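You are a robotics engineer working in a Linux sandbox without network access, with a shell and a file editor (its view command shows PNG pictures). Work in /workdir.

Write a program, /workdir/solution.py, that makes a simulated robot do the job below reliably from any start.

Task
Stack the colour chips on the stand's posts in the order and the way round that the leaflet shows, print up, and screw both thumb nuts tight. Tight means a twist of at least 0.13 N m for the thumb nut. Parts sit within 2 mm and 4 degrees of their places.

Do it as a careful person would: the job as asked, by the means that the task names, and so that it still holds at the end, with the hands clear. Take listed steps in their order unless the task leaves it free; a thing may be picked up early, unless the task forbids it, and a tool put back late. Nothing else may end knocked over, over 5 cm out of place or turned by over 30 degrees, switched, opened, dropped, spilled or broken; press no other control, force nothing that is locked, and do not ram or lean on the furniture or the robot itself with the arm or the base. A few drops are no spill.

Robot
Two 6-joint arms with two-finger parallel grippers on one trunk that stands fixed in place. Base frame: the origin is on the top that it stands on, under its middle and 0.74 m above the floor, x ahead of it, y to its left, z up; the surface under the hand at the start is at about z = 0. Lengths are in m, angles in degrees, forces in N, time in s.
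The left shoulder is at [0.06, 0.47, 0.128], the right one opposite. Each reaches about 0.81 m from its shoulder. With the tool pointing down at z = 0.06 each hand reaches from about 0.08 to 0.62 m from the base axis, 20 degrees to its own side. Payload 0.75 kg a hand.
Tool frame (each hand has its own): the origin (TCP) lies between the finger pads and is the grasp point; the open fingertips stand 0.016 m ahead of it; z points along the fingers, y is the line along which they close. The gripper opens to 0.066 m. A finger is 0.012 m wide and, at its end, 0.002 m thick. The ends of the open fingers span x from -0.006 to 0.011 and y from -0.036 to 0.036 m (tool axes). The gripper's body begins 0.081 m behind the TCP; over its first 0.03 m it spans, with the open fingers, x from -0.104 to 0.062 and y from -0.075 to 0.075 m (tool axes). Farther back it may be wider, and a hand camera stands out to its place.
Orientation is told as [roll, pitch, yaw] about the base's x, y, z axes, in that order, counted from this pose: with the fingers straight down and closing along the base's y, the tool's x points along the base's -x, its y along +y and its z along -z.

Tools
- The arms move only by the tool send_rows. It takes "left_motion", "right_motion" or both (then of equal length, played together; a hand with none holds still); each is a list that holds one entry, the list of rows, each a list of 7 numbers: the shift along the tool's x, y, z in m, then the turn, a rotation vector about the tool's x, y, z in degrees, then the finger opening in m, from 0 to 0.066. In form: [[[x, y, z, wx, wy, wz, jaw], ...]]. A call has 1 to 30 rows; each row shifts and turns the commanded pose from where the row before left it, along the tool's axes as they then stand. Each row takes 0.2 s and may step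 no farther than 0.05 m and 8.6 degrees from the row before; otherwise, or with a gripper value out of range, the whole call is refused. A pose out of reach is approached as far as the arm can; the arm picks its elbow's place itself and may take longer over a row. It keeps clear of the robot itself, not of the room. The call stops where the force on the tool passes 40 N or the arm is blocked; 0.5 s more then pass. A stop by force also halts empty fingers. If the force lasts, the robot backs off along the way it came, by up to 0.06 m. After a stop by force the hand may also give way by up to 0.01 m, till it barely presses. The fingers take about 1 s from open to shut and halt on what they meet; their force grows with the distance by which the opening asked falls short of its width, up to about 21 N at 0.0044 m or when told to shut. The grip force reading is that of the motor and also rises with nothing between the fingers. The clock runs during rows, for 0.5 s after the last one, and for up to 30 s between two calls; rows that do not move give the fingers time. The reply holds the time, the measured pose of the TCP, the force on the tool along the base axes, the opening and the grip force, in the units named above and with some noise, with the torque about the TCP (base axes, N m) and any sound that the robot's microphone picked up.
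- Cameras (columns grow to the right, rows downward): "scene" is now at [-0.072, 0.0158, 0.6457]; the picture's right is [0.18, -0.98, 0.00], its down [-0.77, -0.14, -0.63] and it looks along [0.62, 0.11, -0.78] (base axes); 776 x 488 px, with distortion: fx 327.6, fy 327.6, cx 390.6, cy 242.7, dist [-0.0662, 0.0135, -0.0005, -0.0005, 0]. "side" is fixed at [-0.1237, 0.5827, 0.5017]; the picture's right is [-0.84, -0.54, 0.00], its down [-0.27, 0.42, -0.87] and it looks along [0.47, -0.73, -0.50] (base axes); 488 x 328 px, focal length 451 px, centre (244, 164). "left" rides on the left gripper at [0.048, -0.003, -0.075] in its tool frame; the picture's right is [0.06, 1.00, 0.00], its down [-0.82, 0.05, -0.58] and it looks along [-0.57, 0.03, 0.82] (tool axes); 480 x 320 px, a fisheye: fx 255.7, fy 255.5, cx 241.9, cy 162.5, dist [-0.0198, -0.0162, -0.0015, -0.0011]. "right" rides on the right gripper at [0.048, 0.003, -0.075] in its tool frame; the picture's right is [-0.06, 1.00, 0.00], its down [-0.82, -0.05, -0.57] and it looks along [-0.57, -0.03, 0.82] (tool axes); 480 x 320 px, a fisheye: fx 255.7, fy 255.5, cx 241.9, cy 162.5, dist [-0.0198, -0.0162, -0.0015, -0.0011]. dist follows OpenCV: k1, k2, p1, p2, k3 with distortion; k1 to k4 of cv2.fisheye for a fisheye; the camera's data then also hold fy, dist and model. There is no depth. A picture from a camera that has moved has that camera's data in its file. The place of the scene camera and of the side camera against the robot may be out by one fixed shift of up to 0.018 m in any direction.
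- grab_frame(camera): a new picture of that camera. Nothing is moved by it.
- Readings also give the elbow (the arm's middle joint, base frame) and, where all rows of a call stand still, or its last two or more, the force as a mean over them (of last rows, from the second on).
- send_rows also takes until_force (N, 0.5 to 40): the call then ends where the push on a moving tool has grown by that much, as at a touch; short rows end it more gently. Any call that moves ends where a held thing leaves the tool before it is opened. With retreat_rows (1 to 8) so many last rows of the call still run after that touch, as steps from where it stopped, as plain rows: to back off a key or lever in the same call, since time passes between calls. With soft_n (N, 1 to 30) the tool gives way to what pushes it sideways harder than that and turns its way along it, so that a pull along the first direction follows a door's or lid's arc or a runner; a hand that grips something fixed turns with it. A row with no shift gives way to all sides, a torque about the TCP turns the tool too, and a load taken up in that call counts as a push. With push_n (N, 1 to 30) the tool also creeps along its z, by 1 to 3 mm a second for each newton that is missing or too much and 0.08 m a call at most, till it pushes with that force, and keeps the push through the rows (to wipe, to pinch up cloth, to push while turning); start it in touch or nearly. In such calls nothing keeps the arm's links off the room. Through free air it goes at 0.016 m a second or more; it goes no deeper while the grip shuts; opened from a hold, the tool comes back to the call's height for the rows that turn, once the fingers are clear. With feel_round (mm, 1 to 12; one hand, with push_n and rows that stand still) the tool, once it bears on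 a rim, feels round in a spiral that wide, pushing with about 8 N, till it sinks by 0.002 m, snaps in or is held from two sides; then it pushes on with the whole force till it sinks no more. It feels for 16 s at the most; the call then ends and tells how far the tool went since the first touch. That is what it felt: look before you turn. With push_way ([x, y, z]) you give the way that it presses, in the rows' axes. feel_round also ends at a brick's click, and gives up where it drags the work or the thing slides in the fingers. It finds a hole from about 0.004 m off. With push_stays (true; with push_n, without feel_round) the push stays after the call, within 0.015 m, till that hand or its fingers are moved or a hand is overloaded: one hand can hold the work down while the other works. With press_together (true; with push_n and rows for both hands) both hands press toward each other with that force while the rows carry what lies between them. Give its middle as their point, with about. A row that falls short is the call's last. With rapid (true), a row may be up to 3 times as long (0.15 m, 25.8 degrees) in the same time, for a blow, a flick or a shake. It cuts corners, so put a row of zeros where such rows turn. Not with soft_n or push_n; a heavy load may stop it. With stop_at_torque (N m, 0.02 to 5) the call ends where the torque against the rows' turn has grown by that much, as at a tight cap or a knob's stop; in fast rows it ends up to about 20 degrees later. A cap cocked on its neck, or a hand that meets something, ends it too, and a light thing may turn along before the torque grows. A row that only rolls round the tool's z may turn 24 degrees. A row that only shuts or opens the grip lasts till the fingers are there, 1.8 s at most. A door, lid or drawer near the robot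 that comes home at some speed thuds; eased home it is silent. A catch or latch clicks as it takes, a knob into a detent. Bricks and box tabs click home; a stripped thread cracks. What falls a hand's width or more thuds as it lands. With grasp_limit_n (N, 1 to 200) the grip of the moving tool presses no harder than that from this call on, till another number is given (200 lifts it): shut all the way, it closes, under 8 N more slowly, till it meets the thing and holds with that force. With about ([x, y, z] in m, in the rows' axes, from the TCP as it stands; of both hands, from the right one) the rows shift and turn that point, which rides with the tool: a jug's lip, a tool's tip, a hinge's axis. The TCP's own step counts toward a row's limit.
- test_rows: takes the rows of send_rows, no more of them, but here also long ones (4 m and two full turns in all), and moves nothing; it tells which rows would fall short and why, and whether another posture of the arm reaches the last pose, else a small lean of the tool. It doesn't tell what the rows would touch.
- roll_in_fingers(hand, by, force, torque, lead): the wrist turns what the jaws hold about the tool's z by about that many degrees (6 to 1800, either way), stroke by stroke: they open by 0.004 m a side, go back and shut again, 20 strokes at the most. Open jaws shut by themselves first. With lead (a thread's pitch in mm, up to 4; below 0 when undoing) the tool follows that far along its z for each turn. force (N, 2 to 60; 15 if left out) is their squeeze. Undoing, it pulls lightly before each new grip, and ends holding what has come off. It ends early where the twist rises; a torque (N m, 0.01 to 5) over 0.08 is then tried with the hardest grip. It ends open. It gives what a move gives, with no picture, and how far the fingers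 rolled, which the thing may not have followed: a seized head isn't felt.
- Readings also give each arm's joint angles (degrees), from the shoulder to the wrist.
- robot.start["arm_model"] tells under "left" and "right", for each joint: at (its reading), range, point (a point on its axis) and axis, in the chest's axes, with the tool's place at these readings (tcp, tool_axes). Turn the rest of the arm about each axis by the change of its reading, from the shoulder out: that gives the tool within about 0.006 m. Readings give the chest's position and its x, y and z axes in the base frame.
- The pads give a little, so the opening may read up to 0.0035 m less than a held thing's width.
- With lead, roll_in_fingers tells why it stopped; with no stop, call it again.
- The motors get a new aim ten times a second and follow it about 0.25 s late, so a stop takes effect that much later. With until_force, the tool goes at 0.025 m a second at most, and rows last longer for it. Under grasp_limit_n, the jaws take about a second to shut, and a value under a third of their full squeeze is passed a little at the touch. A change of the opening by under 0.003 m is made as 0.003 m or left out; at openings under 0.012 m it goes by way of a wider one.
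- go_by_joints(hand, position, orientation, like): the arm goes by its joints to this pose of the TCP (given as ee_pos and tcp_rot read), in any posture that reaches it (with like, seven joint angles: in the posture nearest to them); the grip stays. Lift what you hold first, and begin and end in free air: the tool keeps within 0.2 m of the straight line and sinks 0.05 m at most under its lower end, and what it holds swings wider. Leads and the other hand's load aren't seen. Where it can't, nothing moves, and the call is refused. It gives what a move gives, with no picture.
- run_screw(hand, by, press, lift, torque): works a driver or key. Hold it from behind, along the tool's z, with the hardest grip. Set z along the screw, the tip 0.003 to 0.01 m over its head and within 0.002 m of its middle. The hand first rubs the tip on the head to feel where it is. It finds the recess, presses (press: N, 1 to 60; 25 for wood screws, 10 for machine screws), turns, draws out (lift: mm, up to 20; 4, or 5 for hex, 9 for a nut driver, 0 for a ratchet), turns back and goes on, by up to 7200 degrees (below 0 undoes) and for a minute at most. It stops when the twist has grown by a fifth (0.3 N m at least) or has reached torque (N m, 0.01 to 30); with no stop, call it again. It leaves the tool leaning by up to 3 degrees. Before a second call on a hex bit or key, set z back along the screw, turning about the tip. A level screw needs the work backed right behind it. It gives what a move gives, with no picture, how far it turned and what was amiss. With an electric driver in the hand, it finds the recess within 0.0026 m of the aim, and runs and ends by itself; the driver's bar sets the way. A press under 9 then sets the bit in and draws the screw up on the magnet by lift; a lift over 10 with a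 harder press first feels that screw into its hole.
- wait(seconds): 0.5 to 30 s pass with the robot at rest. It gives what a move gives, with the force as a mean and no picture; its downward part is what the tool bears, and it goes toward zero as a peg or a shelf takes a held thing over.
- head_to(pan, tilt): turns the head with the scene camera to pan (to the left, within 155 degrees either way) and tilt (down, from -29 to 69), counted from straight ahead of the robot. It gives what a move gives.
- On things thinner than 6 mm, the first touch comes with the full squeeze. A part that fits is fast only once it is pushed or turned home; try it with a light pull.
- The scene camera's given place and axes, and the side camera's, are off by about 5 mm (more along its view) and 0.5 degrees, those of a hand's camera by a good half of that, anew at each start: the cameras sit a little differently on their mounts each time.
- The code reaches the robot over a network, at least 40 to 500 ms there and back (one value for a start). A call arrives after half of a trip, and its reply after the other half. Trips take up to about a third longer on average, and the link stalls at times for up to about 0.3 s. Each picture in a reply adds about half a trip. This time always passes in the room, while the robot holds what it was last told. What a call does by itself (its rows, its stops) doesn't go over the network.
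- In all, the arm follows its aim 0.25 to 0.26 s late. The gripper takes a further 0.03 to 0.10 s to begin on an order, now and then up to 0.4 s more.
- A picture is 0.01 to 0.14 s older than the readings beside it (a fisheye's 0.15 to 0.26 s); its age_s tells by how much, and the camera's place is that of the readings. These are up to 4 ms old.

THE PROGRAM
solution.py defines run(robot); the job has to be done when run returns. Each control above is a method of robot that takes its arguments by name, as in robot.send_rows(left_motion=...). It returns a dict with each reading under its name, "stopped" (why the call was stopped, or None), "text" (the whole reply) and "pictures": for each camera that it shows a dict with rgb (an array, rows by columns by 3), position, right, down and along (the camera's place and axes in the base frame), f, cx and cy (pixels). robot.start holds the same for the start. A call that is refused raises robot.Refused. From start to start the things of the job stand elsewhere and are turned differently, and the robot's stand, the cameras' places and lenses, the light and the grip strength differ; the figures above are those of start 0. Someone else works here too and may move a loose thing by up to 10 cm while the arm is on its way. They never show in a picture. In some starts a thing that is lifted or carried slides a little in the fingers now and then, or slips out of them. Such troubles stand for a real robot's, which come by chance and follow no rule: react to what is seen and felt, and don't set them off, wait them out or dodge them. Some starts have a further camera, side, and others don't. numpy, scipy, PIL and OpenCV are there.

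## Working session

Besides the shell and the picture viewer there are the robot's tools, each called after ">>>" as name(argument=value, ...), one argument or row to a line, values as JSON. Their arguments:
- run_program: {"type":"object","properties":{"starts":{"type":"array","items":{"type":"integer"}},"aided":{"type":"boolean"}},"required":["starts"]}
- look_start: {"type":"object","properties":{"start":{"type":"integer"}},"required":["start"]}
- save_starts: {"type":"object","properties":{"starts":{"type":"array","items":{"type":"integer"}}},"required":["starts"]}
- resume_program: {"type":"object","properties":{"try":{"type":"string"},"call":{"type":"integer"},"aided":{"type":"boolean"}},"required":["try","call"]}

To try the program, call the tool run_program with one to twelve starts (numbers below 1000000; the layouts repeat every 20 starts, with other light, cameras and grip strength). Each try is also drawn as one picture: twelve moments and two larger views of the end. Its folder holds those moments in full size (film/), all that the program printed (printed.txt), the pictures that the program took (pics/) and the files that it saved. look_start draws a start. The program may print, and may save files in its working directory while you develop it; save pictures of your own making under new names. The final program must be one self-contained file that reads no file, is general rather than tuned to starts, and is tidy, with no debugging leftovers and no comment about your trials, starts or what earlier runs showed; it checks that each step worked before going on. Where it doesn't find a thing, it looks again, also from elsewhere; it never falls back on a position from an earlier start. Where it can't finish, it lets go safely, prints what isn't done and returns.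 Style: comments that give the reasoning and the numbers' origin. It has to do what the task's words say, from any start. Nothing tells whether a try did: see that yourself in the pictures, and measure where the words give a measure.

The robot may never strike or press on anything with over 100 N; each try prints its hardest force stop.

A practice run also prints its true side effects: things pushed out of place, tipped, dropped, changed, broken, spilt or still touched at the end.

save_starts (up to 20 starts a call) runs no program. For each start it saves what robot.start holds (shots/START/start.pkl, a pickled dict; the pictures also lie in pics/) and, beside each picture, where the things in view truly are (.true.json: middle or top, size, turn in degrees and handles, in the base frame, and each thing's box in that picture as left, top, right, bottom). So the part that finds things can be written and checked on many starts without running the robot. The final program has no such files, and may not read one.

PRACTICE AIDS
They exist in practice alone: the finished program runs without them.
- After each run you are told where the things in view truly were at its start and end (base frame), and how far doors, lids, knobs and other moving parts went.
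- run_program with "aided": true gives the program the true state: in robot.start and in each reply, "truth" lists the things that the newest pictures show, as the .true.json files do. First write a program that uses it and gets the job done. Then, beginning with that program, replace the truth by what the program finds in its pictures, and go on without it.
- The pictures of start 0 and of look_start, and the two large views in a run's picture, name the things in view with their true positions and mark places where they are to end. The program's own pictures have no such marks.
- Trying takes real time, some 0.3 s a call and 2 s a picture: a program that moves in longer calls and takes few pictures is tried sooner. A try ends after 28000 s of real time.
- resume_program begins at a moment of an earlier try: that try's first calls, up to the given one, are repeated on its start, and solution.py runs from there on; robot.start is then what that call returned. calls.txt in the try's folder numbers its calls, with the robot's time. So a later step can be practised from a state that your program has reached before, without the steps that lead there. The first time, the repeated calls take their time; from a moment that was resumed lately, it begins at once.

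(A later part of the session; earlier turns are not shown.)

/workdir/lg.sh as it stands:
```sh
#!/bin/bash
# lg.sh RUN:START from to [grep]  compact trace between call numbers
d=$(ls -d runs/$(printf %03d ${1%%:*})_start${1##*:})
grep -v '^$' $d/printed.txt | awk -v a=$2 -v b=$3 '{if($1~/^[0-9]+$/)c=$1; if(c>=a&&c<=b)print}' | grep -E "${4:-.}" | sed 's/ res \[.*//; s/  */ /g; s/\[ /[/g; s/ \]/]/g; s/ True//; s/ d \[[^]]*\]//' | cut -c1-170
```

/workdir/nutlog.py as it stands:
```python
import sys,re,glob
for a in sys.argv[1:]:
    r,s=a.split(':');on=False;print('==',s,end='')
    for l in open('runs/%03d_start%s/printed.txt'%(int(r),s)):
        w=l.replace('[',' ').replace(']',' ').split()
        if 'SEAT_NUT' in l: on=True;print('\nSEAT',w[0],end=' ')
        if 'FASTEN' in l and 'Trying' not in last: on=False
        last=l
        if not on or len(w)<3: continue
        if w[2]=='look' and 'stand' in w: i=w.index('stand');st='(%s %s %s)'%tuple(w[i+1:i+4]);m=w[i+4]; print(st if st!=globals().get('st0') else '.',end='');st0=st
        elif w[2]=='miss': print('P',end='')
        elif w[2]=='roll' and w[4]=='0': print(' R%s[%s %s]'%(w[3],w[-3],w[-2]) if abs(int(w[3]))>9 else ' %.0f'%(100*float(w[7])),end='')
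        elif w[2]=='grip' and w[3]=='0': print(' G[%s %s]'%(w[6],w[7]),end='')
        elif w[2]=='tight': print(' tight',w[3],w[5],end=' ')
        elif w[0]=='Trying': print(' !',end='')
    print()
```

View /workdir/v/s.png

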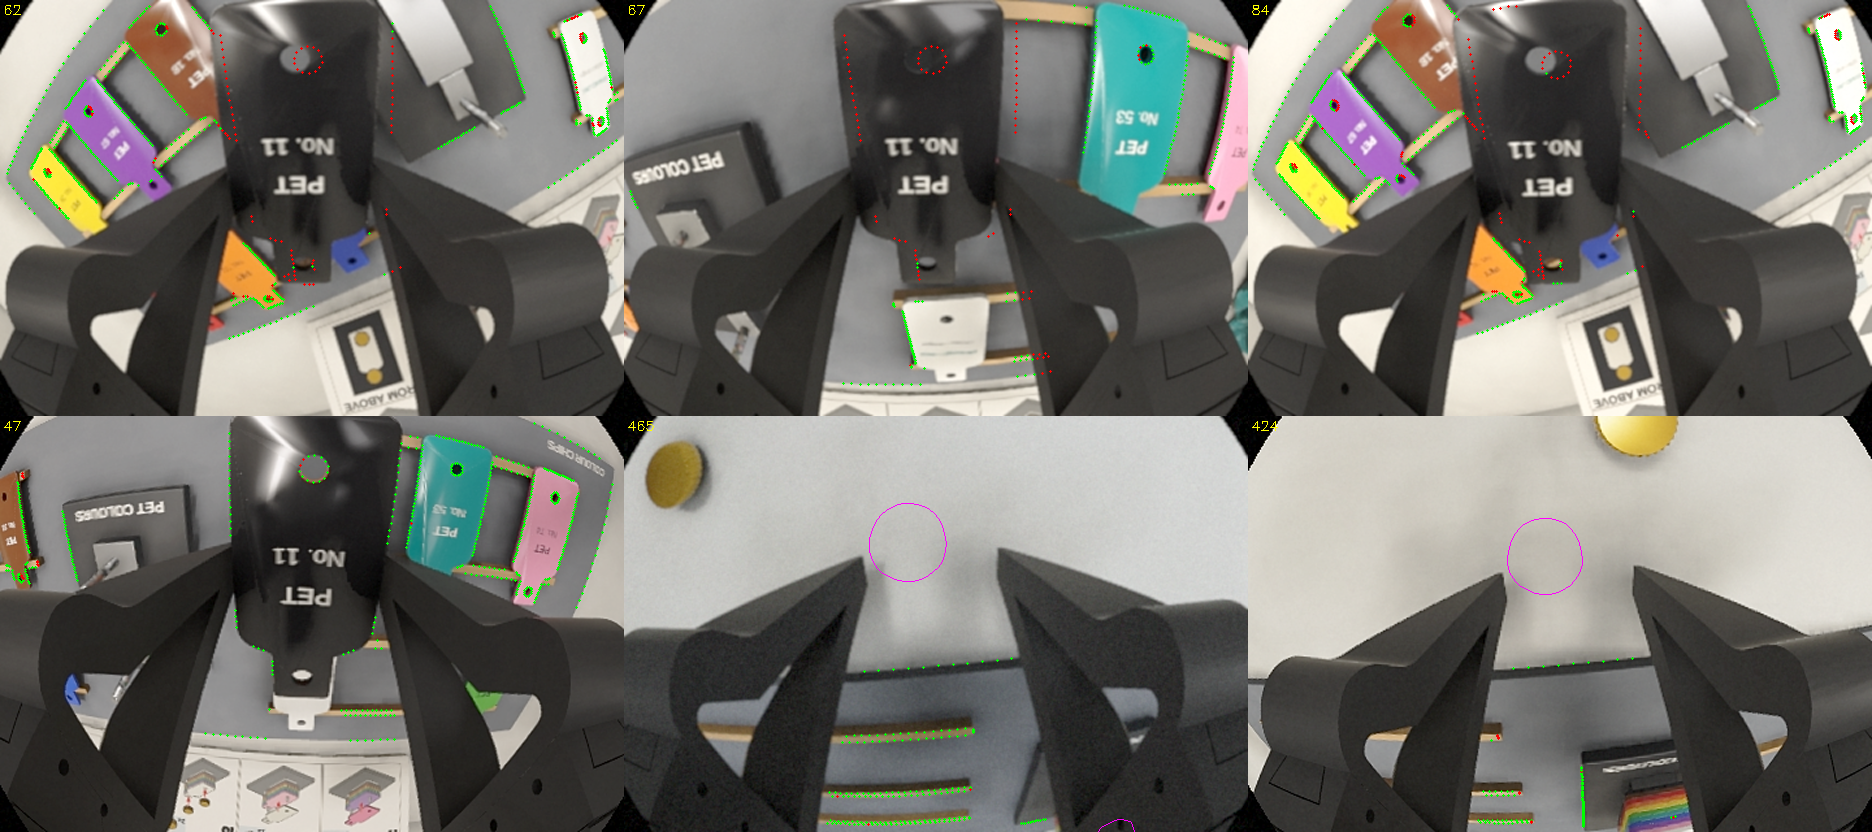

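```bash
cd /workdir && ./lg.sh 16:469 350 550 | sed 's/stand .*\] [01]\...//; s/Mz //' | awk '{ if ($3=="roll" && ($4=="8"||$4=="3"||$4=="2")) printf "%s ", $8; else print "\n" $0 }' | grep -v '^$' | grep -v ' miss \| grip 0.04' | cut -c1-200
```

```text
 350 796 SEAT_NUT right 0
 350 796 CHECK_STAND right [-36.5 0.9 92.9 0.1 179.5 -0.]
 352 798 look r 0.98 tool [-11.4 -69.3 112.7 -0.1 -0.3 -30.2] 
 355 806 look r 0.98 tool [-37.5 -0.1 104.1 1.2 -0.7 0.1] 
 357 811 look r 0.98 tool [-36.6 0.1 103.9 1.5 -1. -0.] 
 358 814 lower 1.4 F [-1.6, -3.1, 4.4]
 359 814 look r 0.98 tool [-36.9 -1. 89.3 -0.2 -0.2 -0.] 
 360 818 roll 102 0 0.0244 T 0.035 0.02 q 159.7 [-39.8 -3.2 88.8]
 362 823 roll -270 0.04 0.0405 T -0.006 0.02 q -110.4 [-39.6 -4. 89.7]
 363 823 look r 0.98 tool [-40.2 -4. 89.6 1.6 2.1 168.6] 
 365 828 look r 0.98 tool [-39. 0.5 99.3 -0.9 -2. 168.7] 
 367 833 look r 0.98 tool [-39.1 0.4 99.2 -0.9 -2.1 168.6] 
 368 836 lower -3.6 F [-4.6, -8.4, -0.8]
Trying again: the right hand: stopped in row 8 (right hand): the torque grew by the amount asked; the commanded pose is now the measured one
 370 841 grip 0 0.023 tool [-40.6 -1.3 82.2 -0.3 0. 25.5]
 373 846 RESTART [0. -0.38 0.07 -0.08 0. 0.12] 0.155, -0.3079, 0.37]
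chest position: [0.0, -0.0, 0.128]
chest axes: [[1.0, 0.0, 0.0], [0.0, 1.0, 0.0], [0.0, 0.0, 1.0]]
head pan, tilt: [-10.0, 54.0]
 373 846 FASTEN 0
 373 846 CHECK_STAND right [-37.9 -1.1 85.5 0.3 -180. 0.]
 375 848 look r 0.97 tool [-13.8 -71.8 106. -0.9 0.3 -29.9] 
 377 851 look r 0.99 tool [-42.1 -1. 105.1 -1.3 1. 0.7] 
 377 851 TIGHTEN right 0 1.2217304763960306
 379 855 roll -58 0.04 0.04 T -0.022 -0.02 q 0.0 [-43.3 -2.1 100.4]
 380 855 look r 0.98 tool [-43.5 -2. 100.3 -0.6 2.4 58.2] 
 382 860 look r 0.97 tool [-40. -0.1 88.8 0.3 0. 58.2] 
 384 866 look r 0.97 tool [-39.6 0.9 91.5 0.4 -0.2 58.3] 
 385 868 lower -3.6 F [1.1, 0.6, 4.0]
 386 870 grip 0 0.0235 tool [-39.5 0.7 82.4 0.1 0.6 58.3]
0.084 0.052 0.078 0.069 0.114 0.060 0.128 0.146 0.200 0.187 0.175 0.178 0.146 0.212 0.243 0.245 0.234 0.209 
 404 892 tight False turned -1845
Trying again: the right hand: stopped in row 3 (right hand): the torque grew by the amount asked; the commanded pose is now the measured one
 406 895 grip 0 0.0237 tool [-38.4 -0.4 82.7 -0.9 0.5 -24.7]
 409 900 RESTART [0.04 -0.3 0.03 -0.16 0.04 -0.03] 155, -0.3091, 0.3701]
chest position: [0.0, -0.0, 0.128]
chest axes: [[1.0, 0.0, 0.0], [0.0, 1.0, 0.0], [0.0, 0.0, 1.0]]
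head pan, tilt: [-10.0, 54.0]
 409 900 FASTEN 0
 409 900 CHECK_STAND right [-37.8 -0.9 85.5 0.3 -180. 0.]
 411 901 look r 0.98 tool [-12.3 -71.2 110.1 -0.3 0.1 -30.2] 
 413 904 look r 0.98 tool [-38.9 -0.3 109.4 -0.9 0.7 0.6] 
 413 904 TIGHTEN right 0 1.2217304763960306
 415 908 roll -57 0.04 0.0398 T -0.012 -0.04 q 0.0 [-39.5 -0.9 109.]
 416 908 look r 0.99 tool [-39.7 -0.2 109. -0.2 1.4 57.8] 
 418 913 look r 0.99 tool [-37.8 3.5 94. 0.6 -1. 57.6] 
 419 916 lower -4.1 F [-4.6, -7.9, 0.0]
 420 917 grip 0 0.0239 tool [-39.5 2.1 82.3 -0.1 0.6 57.4]
0.078 0.124 0.139 0.169 0.138 0.184 0.163 0.161 0.128 0.135 0.200 0.127 0.195 0.189 0.165 0.201 0.188 0.181 0.212 0.256 0.185 0.244 0.224 0.284 0.271 0.273 0.274 0.282 0.284 0.269 
 450 955 tight turned -1766
Trying again: the nut binds before it is down
 452 958 FASTEN 0
 452 958 CHECK_STAND right [-37.7 0.7 85.5 0.5 -180. 0.]
 454 960 look r 0.98 tool [-12.6 -71.5 111.8 -0.4 0.1 -29.7] 
 456 962 look r 0.98 tool [-39.2 -0.1 111.2 -0.8 0.7 0.1] 
 456 962 TIGHTEN right 0 1.2217304763960306
 458 966 roll -58 0.04 0.04 T -0.043 -0.02 q 0.2 [-40.5 -1.4 111.1]
 459 966 look r 0.98 tool [-40.3 -1. 111.3 -0.1 1.6 57.7] 
 461 971 look r 0.99 tool [-38.5 3.8 95. 0.6 -0.9 57.6] 
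 462 974 lower -2.2 F [-1.6, -1.0, 2.4]
 463 976 grip 0 0.0248 tool [-39.7 2.7 84.2 0.1 0.5 57.5]
0.053 0.030 0.036 0.012 0.015 0.061 0.018 0.047 0.077 
 472 987 tight False turned -1695
 473 989 roll 88 0 0.0248 T 0.014 -0.02 q 160.5 [-40.1 0.7 83.5]
 475 994 roll -270 0.04 0.0398 T -0.074 -0.04 q -109.1 [-41.2 -1. 83.8]
 476 994 look r 0.99 tool [-41. -0.9 83.8 2.1 2.1 167.3] 
 476 994 lower -2.7 F [-4.4, -7.0, -0.8]
 477 1000 roll 269 0 0.0248 T 0.035 0.05 q 159.4 [-40.5 0.1 83.5]
 479 1006 roll -270 0.04 0.0398 T -0.065 0.04 q -110.2 [-39.5 -1.8 83.3]
 480 1006 look r 0.99 tool [-39. -0.9 83.1 2. 1.9 168.2] 
 482 1011 look r 0.98 tool [-39.9 0.4 95.7 -0.2 -1.3 168.3] 
 484 1016 look r 0.97 tool [-40.9 2.2 97.2 -0.5 -1.7 168.1] 
 485 1019 lower -2.2 F [-1.2, -2.5, 1.4]
 486 1024 roll 269 0 0.0248 T 0.058 0.05 q 159.5 [-40.6 0.1 82.6]
 488 1029 roll -270 0.04 0.0398 T -0.052 -0.03 q -110.2 [-40.7 -0.8 83.1]
 489 1029 look r 0.99 tool [-40.4 -0.4 83.3 0.8 1.1 168.7] 
 491 1034 look r 0.98 tool [-40.3 1.1 98.6 -0.4 -1.6 168.7] 
 492 1037 lower -1.2 F [-0.9, -1.2, 2.2]
 493 1043 roll 270 0 0.0248 T 0.063 0.07 q 159.6 [-40.5 1.1 83.3]
 495 1048 roll -270 0.04 0.0398 T 0.001 0.02 q -110.4 [-40.9 0.4 83.5]
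 496 1048 look r 0.99 tool [-40.6 0.7 83.6 0.8 0.6 168.9] 
 496 1048 lower -2.9 F [-1.2, -2.2, -1.0]
 497 1053 roll 270 0 0.0248 T 0.032 0.03 q 159.7 [-40.5 1.6 83.1]
 499 1058 roll -270 0.04 0.0398 T -0.025 -0.04 q -110.1 [-40.1 0.3 83.5]
 500 1058 look r 0.99 tool [-39.8 0.5 83.5 0.6 0.7 168.6] 
 500 1058 lower -3.0 F [-0.3, -1.5, 0.3]
 501 1065 roll 270 0 0.0244 T 0.087 0.06 q 159.2 [-40.6 2.1 83.2]
 503 1070 roll -270 0.04 0.0403 T -0.037 -0.02 q -110.5 [-40.7 2.2 83.3]
 504 1070 look r 0.99 tool [-40.4 2.5 83.3 0.8 0.1 169.] 
 506 1075 look r 0.98 tool [-40.5 1.4 99. -0.7 -2.1 169.1] 
 507 1078 lower -2.7 F [-5.5, -8.6, 0.1]
 508 1082 roll 205 0 0.0244 T 0.049 0.03 q 94.6 [-40.6 1. 83.3]
 508 1082 TIGHTEN right 0 2.792526803190927
 510 1086 roll -95 0.04 0.0405 T -0.036 -0.01 q 0.3 [-41.4 0.5 83.6]
 511 1086 look r 0.98 tool [-40.3 0.9 83.9 -0.1 -0.1 58.3] 
 513 1092 look r 0.99 tool [-39.1 3.7 97.2 0.7 -1.2 58.1] 
 514 1095 lower -1.6 F [-4.0, -6.7, 0.6]
 515 1096 grip 0 0.0246 tool [-39.6 2.8 85. -0.1 0.2 58.1]
0.051 0.083 0.032 0.074 0.068 0.062 0.058 0.038 0.061 0.062 0.110 0.108 0.077 0.108 0.109 0.110 0.142 0.168 0.135 0.192 0.198 0.211 0.228 0.225 0.217 0.230 0.230 0.229 0.249 0.262 0.245 0.288 0.204 0.
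```

```bash
cd /workdir; grep -h " mount " runs/016_start322/printed.txt; grep " mount False" runs/01[2-6]_*/printed.txt; python3 nutlog.py $(for d in runs/016_*; do echo 16:${d##*start}; done) | sed 's/([^)]*)//g; s/ R[0-9]*\[[^]]*\]//g' | cut -c1-200
```

```text
   6    17   mount False [0. 0. 0.]
   9    20   mount False [0. 0. 0.]
  12    25   mount False [0. 0. 0.]
  16    31   mount True [-4.56  3.03 -0.29]
runs/016_start322/printed.txt:   6    17   mount False [0. 0. 0.]
runs/016_start322/printed.txt:   9    20   mount False [0. 0. 0.]
runs/016_start322/printed.txt:  12    25   mount False [0. 0. 0.]
== 301
SEAT 369 PPPP..P..PPP G[-39.7 1.9] 0 0 4 10 4 10 14 18 15 21 20 20 21 24 22 25 26 34 tight True 14 
SEAT 485 PPPP....P G[29.6 2.4] 10 9 5 6 9 9 20 19 22 24 23 23 29 32 tight True 4 
== 322
== 343
SEAT 359 PPPPP G[-39.6 0.9] 6 5 12 2 9 13 14 19 17 14 25 24 22 29 26 32 tight True 5 
SEAT 450 PPPPP...P G[30. 2.8] 7 5 10 8 11 17 17 17 18 20 21 24 22 26 26 26 28 32 tight True 4 
== 364
SEAT 367 P...P.PP G[-40.3 1.1] 0 5 2 5 4 7 11 10 17 17 15 24 22 22 30 tight True 20 
SEAT 455 PPPP.P....P.P G[28.7 2.4] 8 4 9 2 11 6 15 19 18 17 17 20 23 27 26 21 29 tight True 11 
== 385
SEAT 309 PPPP....P G[-40.3 2.6] 9 11 10 12 12 16 20 16 20 19 17 19 24 26 24 29 tight True -9 
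SEAT 406 PPP.........P.P G[26.6 0.1] 7 6 6 6 6 11 13 16 15 17 22 20 26 27 29 tight True 9 
== 406
SEAT 298 PP.P.P.P......P G[-38.4 2.5] 4 4 1 10 9 9 16 20 23 13 24 24 20 27 29 tight True 13 
SEAT 396 PPP.........P G[30. 0.6] 6 5 7 11 12 13 18 19 25 19 22 27 27 31 tight True -5 
== 427
SEAT 250 PP..P G[-39.1 1.] 4 5 4 4 8 14 14 17 12 15 16 2 20 22 25 22 26 25 25 26 27 29 33 tight True 31 
SEAT 348 PP.........P.P G[29.8 1.1] 2 2 4 3 3 14 12 15 15 14 18 18 20 21 24 28 26 26 29 tight True 18 
== 448
SEAT 335 PPP....P G[-40.3 2.4] 6 6 6 11 14 14 12 16 9 20 18 18 20 22 25 22 15 28 30 tight True 13 
SEAT 444 PPP..P........P G[29.6 1.4] 8 8 7 7 15 9 24 17 24 22 29 22 31 tight True 3 
== 469
SEAT 350 PP.P.P ! G[-40.6 -1.3]
SEAT 570 PP...P G[29.5 1.] 13 16 19 17 18 20 22 24 22 26 26 27 34 tight True -28 
== 490
SEAT 360 PPP....PPPP G[-39.8 1.1] 6 9 5 12 12 15 15 16 19 21 22 25 14 27 27 28 31 tight True 2 
SEAT 457 PPPP....P G[29.6 2.] 1 8 1 4 2 9 9 24 20 24 20 32 tight True 14 
== 513
SEAT 357 PP.P....P G[-39.1 3.4] 6 6 7 4 10 12 14 16 16 18 20 25 21 24 28 29 tight True 4 
SEAT 444 PPP..P.P..P.P.P G[30.2 1.1] 8 7 6 7 9 10 11 15 13 17 17 22 23 24 19 28 29 34 tight True 20 
== 536
SEAT 376 PPP.PPP.P.P.PP.P.P G[-39.6 3.] 5 2 10 10 4 11 7 13 19 20 23 24 27 23 27 28 29 32 tight True 14 
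SEAT 490 PPPPP...P G[30.3 0.9] 5 5 2 7 7 15 15 18 15 22 24 19 25 26 23 31 tight True 11 
```

```bash
cd /workdir && ./lg.sh 16:469 570 640 | sed 's/stand .*\] [01]\... held/held/; s/Mz //' | grep -v ' miss \| grip 0.04\|roll -' | cut -c1-130; cat dev/exp3.py | head -50; head -c 900 shots/0/pics/000_scene.true.json
```

```text
 570 1180 SEAT_NUT right 1
 570 1180 CHECK_STAND right [29.2 1.2 92.4 0.5 -179.9 0.]
 572 1182 look r 0.98 tool [-12.2 -70.2 114.4 -0.1 0.2 -30.] held [-2. 0.1 -11.4 0. -0.1 0.] 0.00
 575 1189 look r 0.99 tool [28.4 0.2 101.2 0.7 -0.3 -0.5] held [-2. -0.1 -11.4 0. -0.1 0.] 0.00
 577 1195 look r 0.98 tool [29.7 0.7 102.8 1.1 -0.6 -0.3] held [-2. -0. -11.4 0. -0.1 0.] 0.00
 581 1201 lower False 1.6 F [-5.5, -7.8, 9.5]
 582 1201 look r 0.99 tool [29.6 -0.3 89.2 -0.2 0.4 -0.3] held [-1.9 -0.1 -11.4 0. -0.1 0.] 0.00
 583 1205 roll 108 0 0.0246 T 0.046 0.06 q 159.8 [27.9 -0.9 87.8]
 586 1210 look r 0.98 tool [27.8 -1.4 88. 1.7 1.5 161.5] stand [-13.7 -0.1 -0.3] 1.00
 586 1210 lower 1.5 F [0.7, 2.8, 0.2]
 587 1216 roll 270 0 0.0244 T 0.025 -0.01 q 159.5 [27.7 -0.1 87.6]
 590 1221 look r 0.98 tool [28.1 -0.6 87.8 1.7 1.2 161.9] stand [-13.8 -0.2 -0.4] 1.00
 590 1221 lower 1.3 F [-0.9, -1.5, -1.4]
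 591 1227 roll 270 0 0.0244 T 0.046 0.02 q 159.4 [27.7 0.1 87.4]
 594 1232 look r 0.97 tool [27.8 0. 87.7 1.9 1. 162.1] stand [-13.8 -0.2 -0.5] 1.00
 594 1232 lower 1.2 F [2.7, 4.3, 0.6]
 595 1236 roll 271 0 0.0244 T 0.049 0.04 q 159.6 [27.7 -0.8 87.3]
 598 1241 look r 0.98 tool [28.2 -0.5 87.7 1.9 1.1 161.6] stand [-13.8 -0.3 -0.6] 1.00
 598 1241 lower 1.2 F [4.7, 5.6, 1.4]
 599 1246 roll 270 0 0.0244 T 0.066 0.02 q 159.3 [28. -0.9 87.4]
 602 1251 look r 0.96 tool [28.7 -1.5 87.7 2.1 1.3 162.] stand [-13.8 -0.4 -0.7] 1.00
 602 1251 lower 1.2 F [3.2, 3.5, 0.0]
 603 1256 roll 271 0 0.0246 T 0.049 0.1 q 159.5 [28.1 -1.6 87.9]
 606 1261 look r 0.90 tool [28.2 -1.4 88.2 2.3 1.6 161.9] stand [-13.8 -0.4 -0.9] 0.69
 606 1261 lower 1.7 F [-2.6, -3.3, -1.9]
 607 1266 roll 271 0 0.0246 T 0.035 0.05 q 159.8 [28.1 -1.2 87.1]
 610 1271 look r 0.92 tool [28.2 -1. 88.2 2.3 1.4 161.3] stand [-13.8 -0.4 -1.1] 0.82
 610 1271 lower 1.7 F [3.8, 3.9, 0.0]
 611 1276 roll 270 0 0.0246 T 0.071 0.08 q 159.3 [28.3 -1.2 87.6]
 614 1281 look r 0.96 tool [29. -1.3 88. 2. 1.3 161.6] stand [-13.8 -0.3 -1.3] 0.95
 614 1281 lower 1.5 F [-2.3, -1.3, -1.7]
 615 1284 roll 109 0 0.0246 T 0.073 0.08 q -1.8 [27.2 -1.6 87.3]
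 615 1284 TIGHTEN right 1 2.792526803190927
 617 1287 roll 2 0.04 0.0396 T 0.057 0.0 q -0.4 [26.9 -1.7 88.9]
 618 1287 look r 0.97 tool [27.2 -1.4 89.1 0.1 1.6 51.7] stand [-13.8 -0.3 -1.3] 1.00
 620 1292 look r 0.98 tool [29.3 2. 100. 0.7 -1. 51.8] stand [-13.8 -0.3 -1.3] 1.00
 621 1295 lower -3.4 F [-4.4, -6.9, 2.5]
 622 1297 grip 0 0.0244 tool [29.5 1. 83.3 0.1 0.3 51.7]
 623 1298 roll 8 0 0.0244 T 0.130 0.13 q 6.9 [29.8 0.9 83.3]
 624 1299 roll 3 0 0.0244 T 0.159 0.1 q 9.6 [29.9 0.8 83.3]
 625 1300 roll 3 0 0.0244 T 0.188 0.18 q 12.4 [30. 0.7 83.3]
 626 1302 roll 2 0 0.0244 T 0.172 0.19 q 14.1 [30.2 0.5 83.3]
 627 1303 roll 2 0 0.0244 T 0.175 0.18 q 15.5 [30.3 0.5 83.3]
 628 1304 roll 2 0 0.0246 T 0.199 0.21 q 16.9 [30.3 0.4 83.3]
 629 1306 roll 2 0 0.0246 T 0.219 0.2 q 18.2 [30.4 0.5 83.3]
 630 1307 roll 2 0 0.0246 T 0.242 0.22 q 19.5 [30.4 0.4 83.3]
 631 1308 roll 2 0 0.0246 T 0.220 0.24 q 21.2 [30.5 0.3 83.3]
 632 1309 roll 2 0 0.0246 T 0.257 0.25 q 22.4 [30.5 0.3 83.3]
 633 1310 roll 2 0 0.0246 T 0.255 0.29 q 24.0 [30.5 0.2 83.3]
 634 1312 roll 2 0 0.0246 T 0.273 0.34 q 25.3 [30.6 0.1 83.3]
 635 1313 roll 2 0 0.0246 T 0.335 0.32 q 26.4 [30.7 0.3 83.2]
 635 1313 tight turned -28
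All chips are stacked and both nuts are tight.
 638 1320 END cpu 64


def fmt(T): return np.r_[T[:3,3]/MM, Rotation.from_matrix(T[:3,:3]).as_rotvec(degrees=True)]
def run(robot):
    L, R = Arm(robot, 'left'), Arm(robot, 'right')
    L.go(flat(.25, .38, .25) @ FINGERS_DOWN); R.go(flat(.25, -.42, .25) @ FINGERS_DOWN)
    robot.head_to(pan=-8, tilt=42); robot.grab_frame(camera='scene')
    robot.head_to(pan=-15, tilt=58); truth = robot.grab_frame(camera='scene')['truth']
    tr = {t['name']: t for t in truth + robot.start['truth']}
    base = inv(flat(*tr['kit board']['centre'][:2], 0))
    board = Thing('board', BOARD, np.eye(4))
    stand = Thing('stand', STAND, base @ flat(*tr['chip stand']['centre'][:2], 0), spread(1,1,0,0,0,1))
    chips = {n[:-5]: Thing(n, CHIP, base @ flat(*t['centre'][:2], 0.019), spread(1,1,0,0,0,1)) for n, t in tr.items() if n.endswith(' chip')}
    for a in (L, R):
        a.base = base; print(a.find_mount(), gap(a.told_mounts[0], a.mount)[:3] / MM)
    def look():
        v = R.picture(); T0 = R.tool
        th = [board, stand] + list(chips.values())
        ok = R.locate(v, th)
        print('   look', len(robot.calls), ok, '%.2f' % overall_match(th), 'st %.2f' % stand.match, gap(T0, R.tool) / np.r_[[MM]*3,[DEG]*3], 'tool', fmt(R.tool @ FINGERS_DOWN), 'stand', fmt(stand.T)[[0,1,5]])
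        print('      ', [(t['name'], (carry(base, t['centre']) / MM).round().tolist(), t['yaw'], t['tilt']) for t in robot.calls[-1][2]['truth'] if 'nut' in t['name'] or 'stand' in t['name']])
    R.go(flat(-.07, -.05, .18) @ FINGERS_DOWN); look()
    R.go(flat(-.05, 0, .12) @ FINGERS_DOWN); look()
    for yaw in (60, -60):
        R.go(flat(-.04, 0, .12, yaw * DEG) @ FINGERS_DOWN); look()
    nut = min((t for t in truth if t['name'] == 'thumb nut' and t['tilt'] < 5), key=lambda t: -t['centre'][0])
    N = base @ flat(*nut['centre'])
    G = N @ FINGERS_DOWN @ pose((0, 0, -11.5*MM))
    R.go(at_height(G, .12), jaw=.045); look()
    R.poise(G, .025); look()
    print(R.lower(G[2,3])); look()
    R.grip(0); print(R.opening, R.reply['right_finger_force']); 
    R.held = Thing('nut', NUT, inv(R.tool) @ N); R.held.T[1,3] = 0
    look()
    R.go(at_height(R.tool, .13), step=.015); 
    v = R.picture(); R.held.doubt = spread(2,.5,2,0,0,0); print('held0', fmt(FINGERS_DOWN @ R.held.T)); fit(v, [R.held]); print('held', fmt(FINGERS_DOWN @ R.held.T), R.held.match)
    goal = stand.T @ flat(*POSTS[0]) @ FINGERS_DOWN @ pose(-R.held.T[:3,3] - (0,0,.007))
    R.poise(goal, .012, via=[at_height(goal, .13)]); look()
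    print('nut', (carry(inv(stand.T) @ R.tool, R.held.T[:3,3] + (0,0,.007)) - POSTS[0]) / MM)
    print(R.lower(goal[2,3] - .005)); look()
    print('nut', (carry(inv(stand.T) @ R.tool, R.held.T[:3,3] + (0,0,.007)) - POSTS[0]) / MM, R.reply['right_ft_force'])
    R.held = None
    stand.doubt = spread(1,1,0,0,0,1)
    def tell(tag): print(tag, '%.0f' % (total / DEG), 't %.1f' % R.reply['time_s'], 'lead', (R.aim - R.q) / DEG, 'M', R.reply['right_moment'], 'F', R.reply['right_ft_force'], 'op', R.opening, 'tool', fmt(inv(stand.T @ flat(*POSTS[0])) @ R.tool)[:3], R.reply['stopped'], R.reply.get('sound'), R.reply.get('sounds'))
    total = 0; first = True
    while total < 5.6 * 360 * DEG - .01:
        a = min(160 * DEG - R.aim[5], 5.6 * 360 * DEG - total)
        R.roll(a, 0); total += a; tell('fwd')
        R.roll(-150 * DEG - R.aim[5], .038); tell('back')
        if first: R.lower(.068 + TIP_Z); first = False; tell('low')
{"time_s": 0.0, "things": [{"name": "black chip", "centre": [0.408, 0.131, 0.018], "size": [0.042, 0.094, 0.003], "yaw": -90.0, "tilt": 0, "foot_top_z": [0.016, 0.019], "box": [366, 229, 388, 260]}, {"name": "brown chip", "centre": [0.28, -0.167, 0.018], "size": [0.042, 0.094, 0.003], "yaw": -90.0, "tilt": 0, "foot_top_z": [0.016, 0.019], "box": [496, 290, 519, 334]}, {"name": "red chip", "centre": [0.408, -0.315, 0.018], "size": [0.042, 0.094, 0.003], "yaw": -90.0, "tilt": 0, "foot_top_z": [0.016, 0.019], "box": [558, 253, 582, 290]}, {"name": "orange chip", "centre": [0.28, 0.057, 0.018], "size": [0.042, 0.094, 0.003], "yaw": -90.0, "tilt": 0, "foot_top_z": [0.016, 0.019], "box": [387, 275, 411, 316]}, {"name": "yellow chip", "centre": [0.28, -0.315, 0.018], "size": [0.042, 0.094, 0.003], "yaw": -90.0, "tilt": 0, "foot_top_z": [0.016, 0.019], "box": [566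, 300, 594, 345]}, {"name": "gre
```

```bash
cd /workdir; wc -l src/*.py; ls
```

```text
  206 src/1_geometry.py
  200 src/2_view.py
  283 src/3_find.py
  349 src/4_arm.py
  606 src/5_job.py
 1644 total
__pycache__
ba.pkl
ba.py
base.py
build.sh
dev
ed.py
fing.py
geo.py
kin.py
kin2.py
lg.sh
mont.py
nutlog.py
nuts.pkl
pics
rp.py
runs
shots
show.py
smoke.py
solution.py
src
src_015
src_016
start0
sv.py
t1.py
t10.py
t11.py
t12.py
t13.py
t14.py
t15.py
t16.py
t17.py
t18.py
t19.py
t2.py
t20.py
t21.py
t22.py
t23.py
t24.py
t25.py
t26.py
t27.py
t28.py
t29.py
t3.py
t30.py
t31.py
t32.py
t4.py
t5.py
t6.py
t7.py
t8.py
t9.py
tr.sh
v
views.pkl
```

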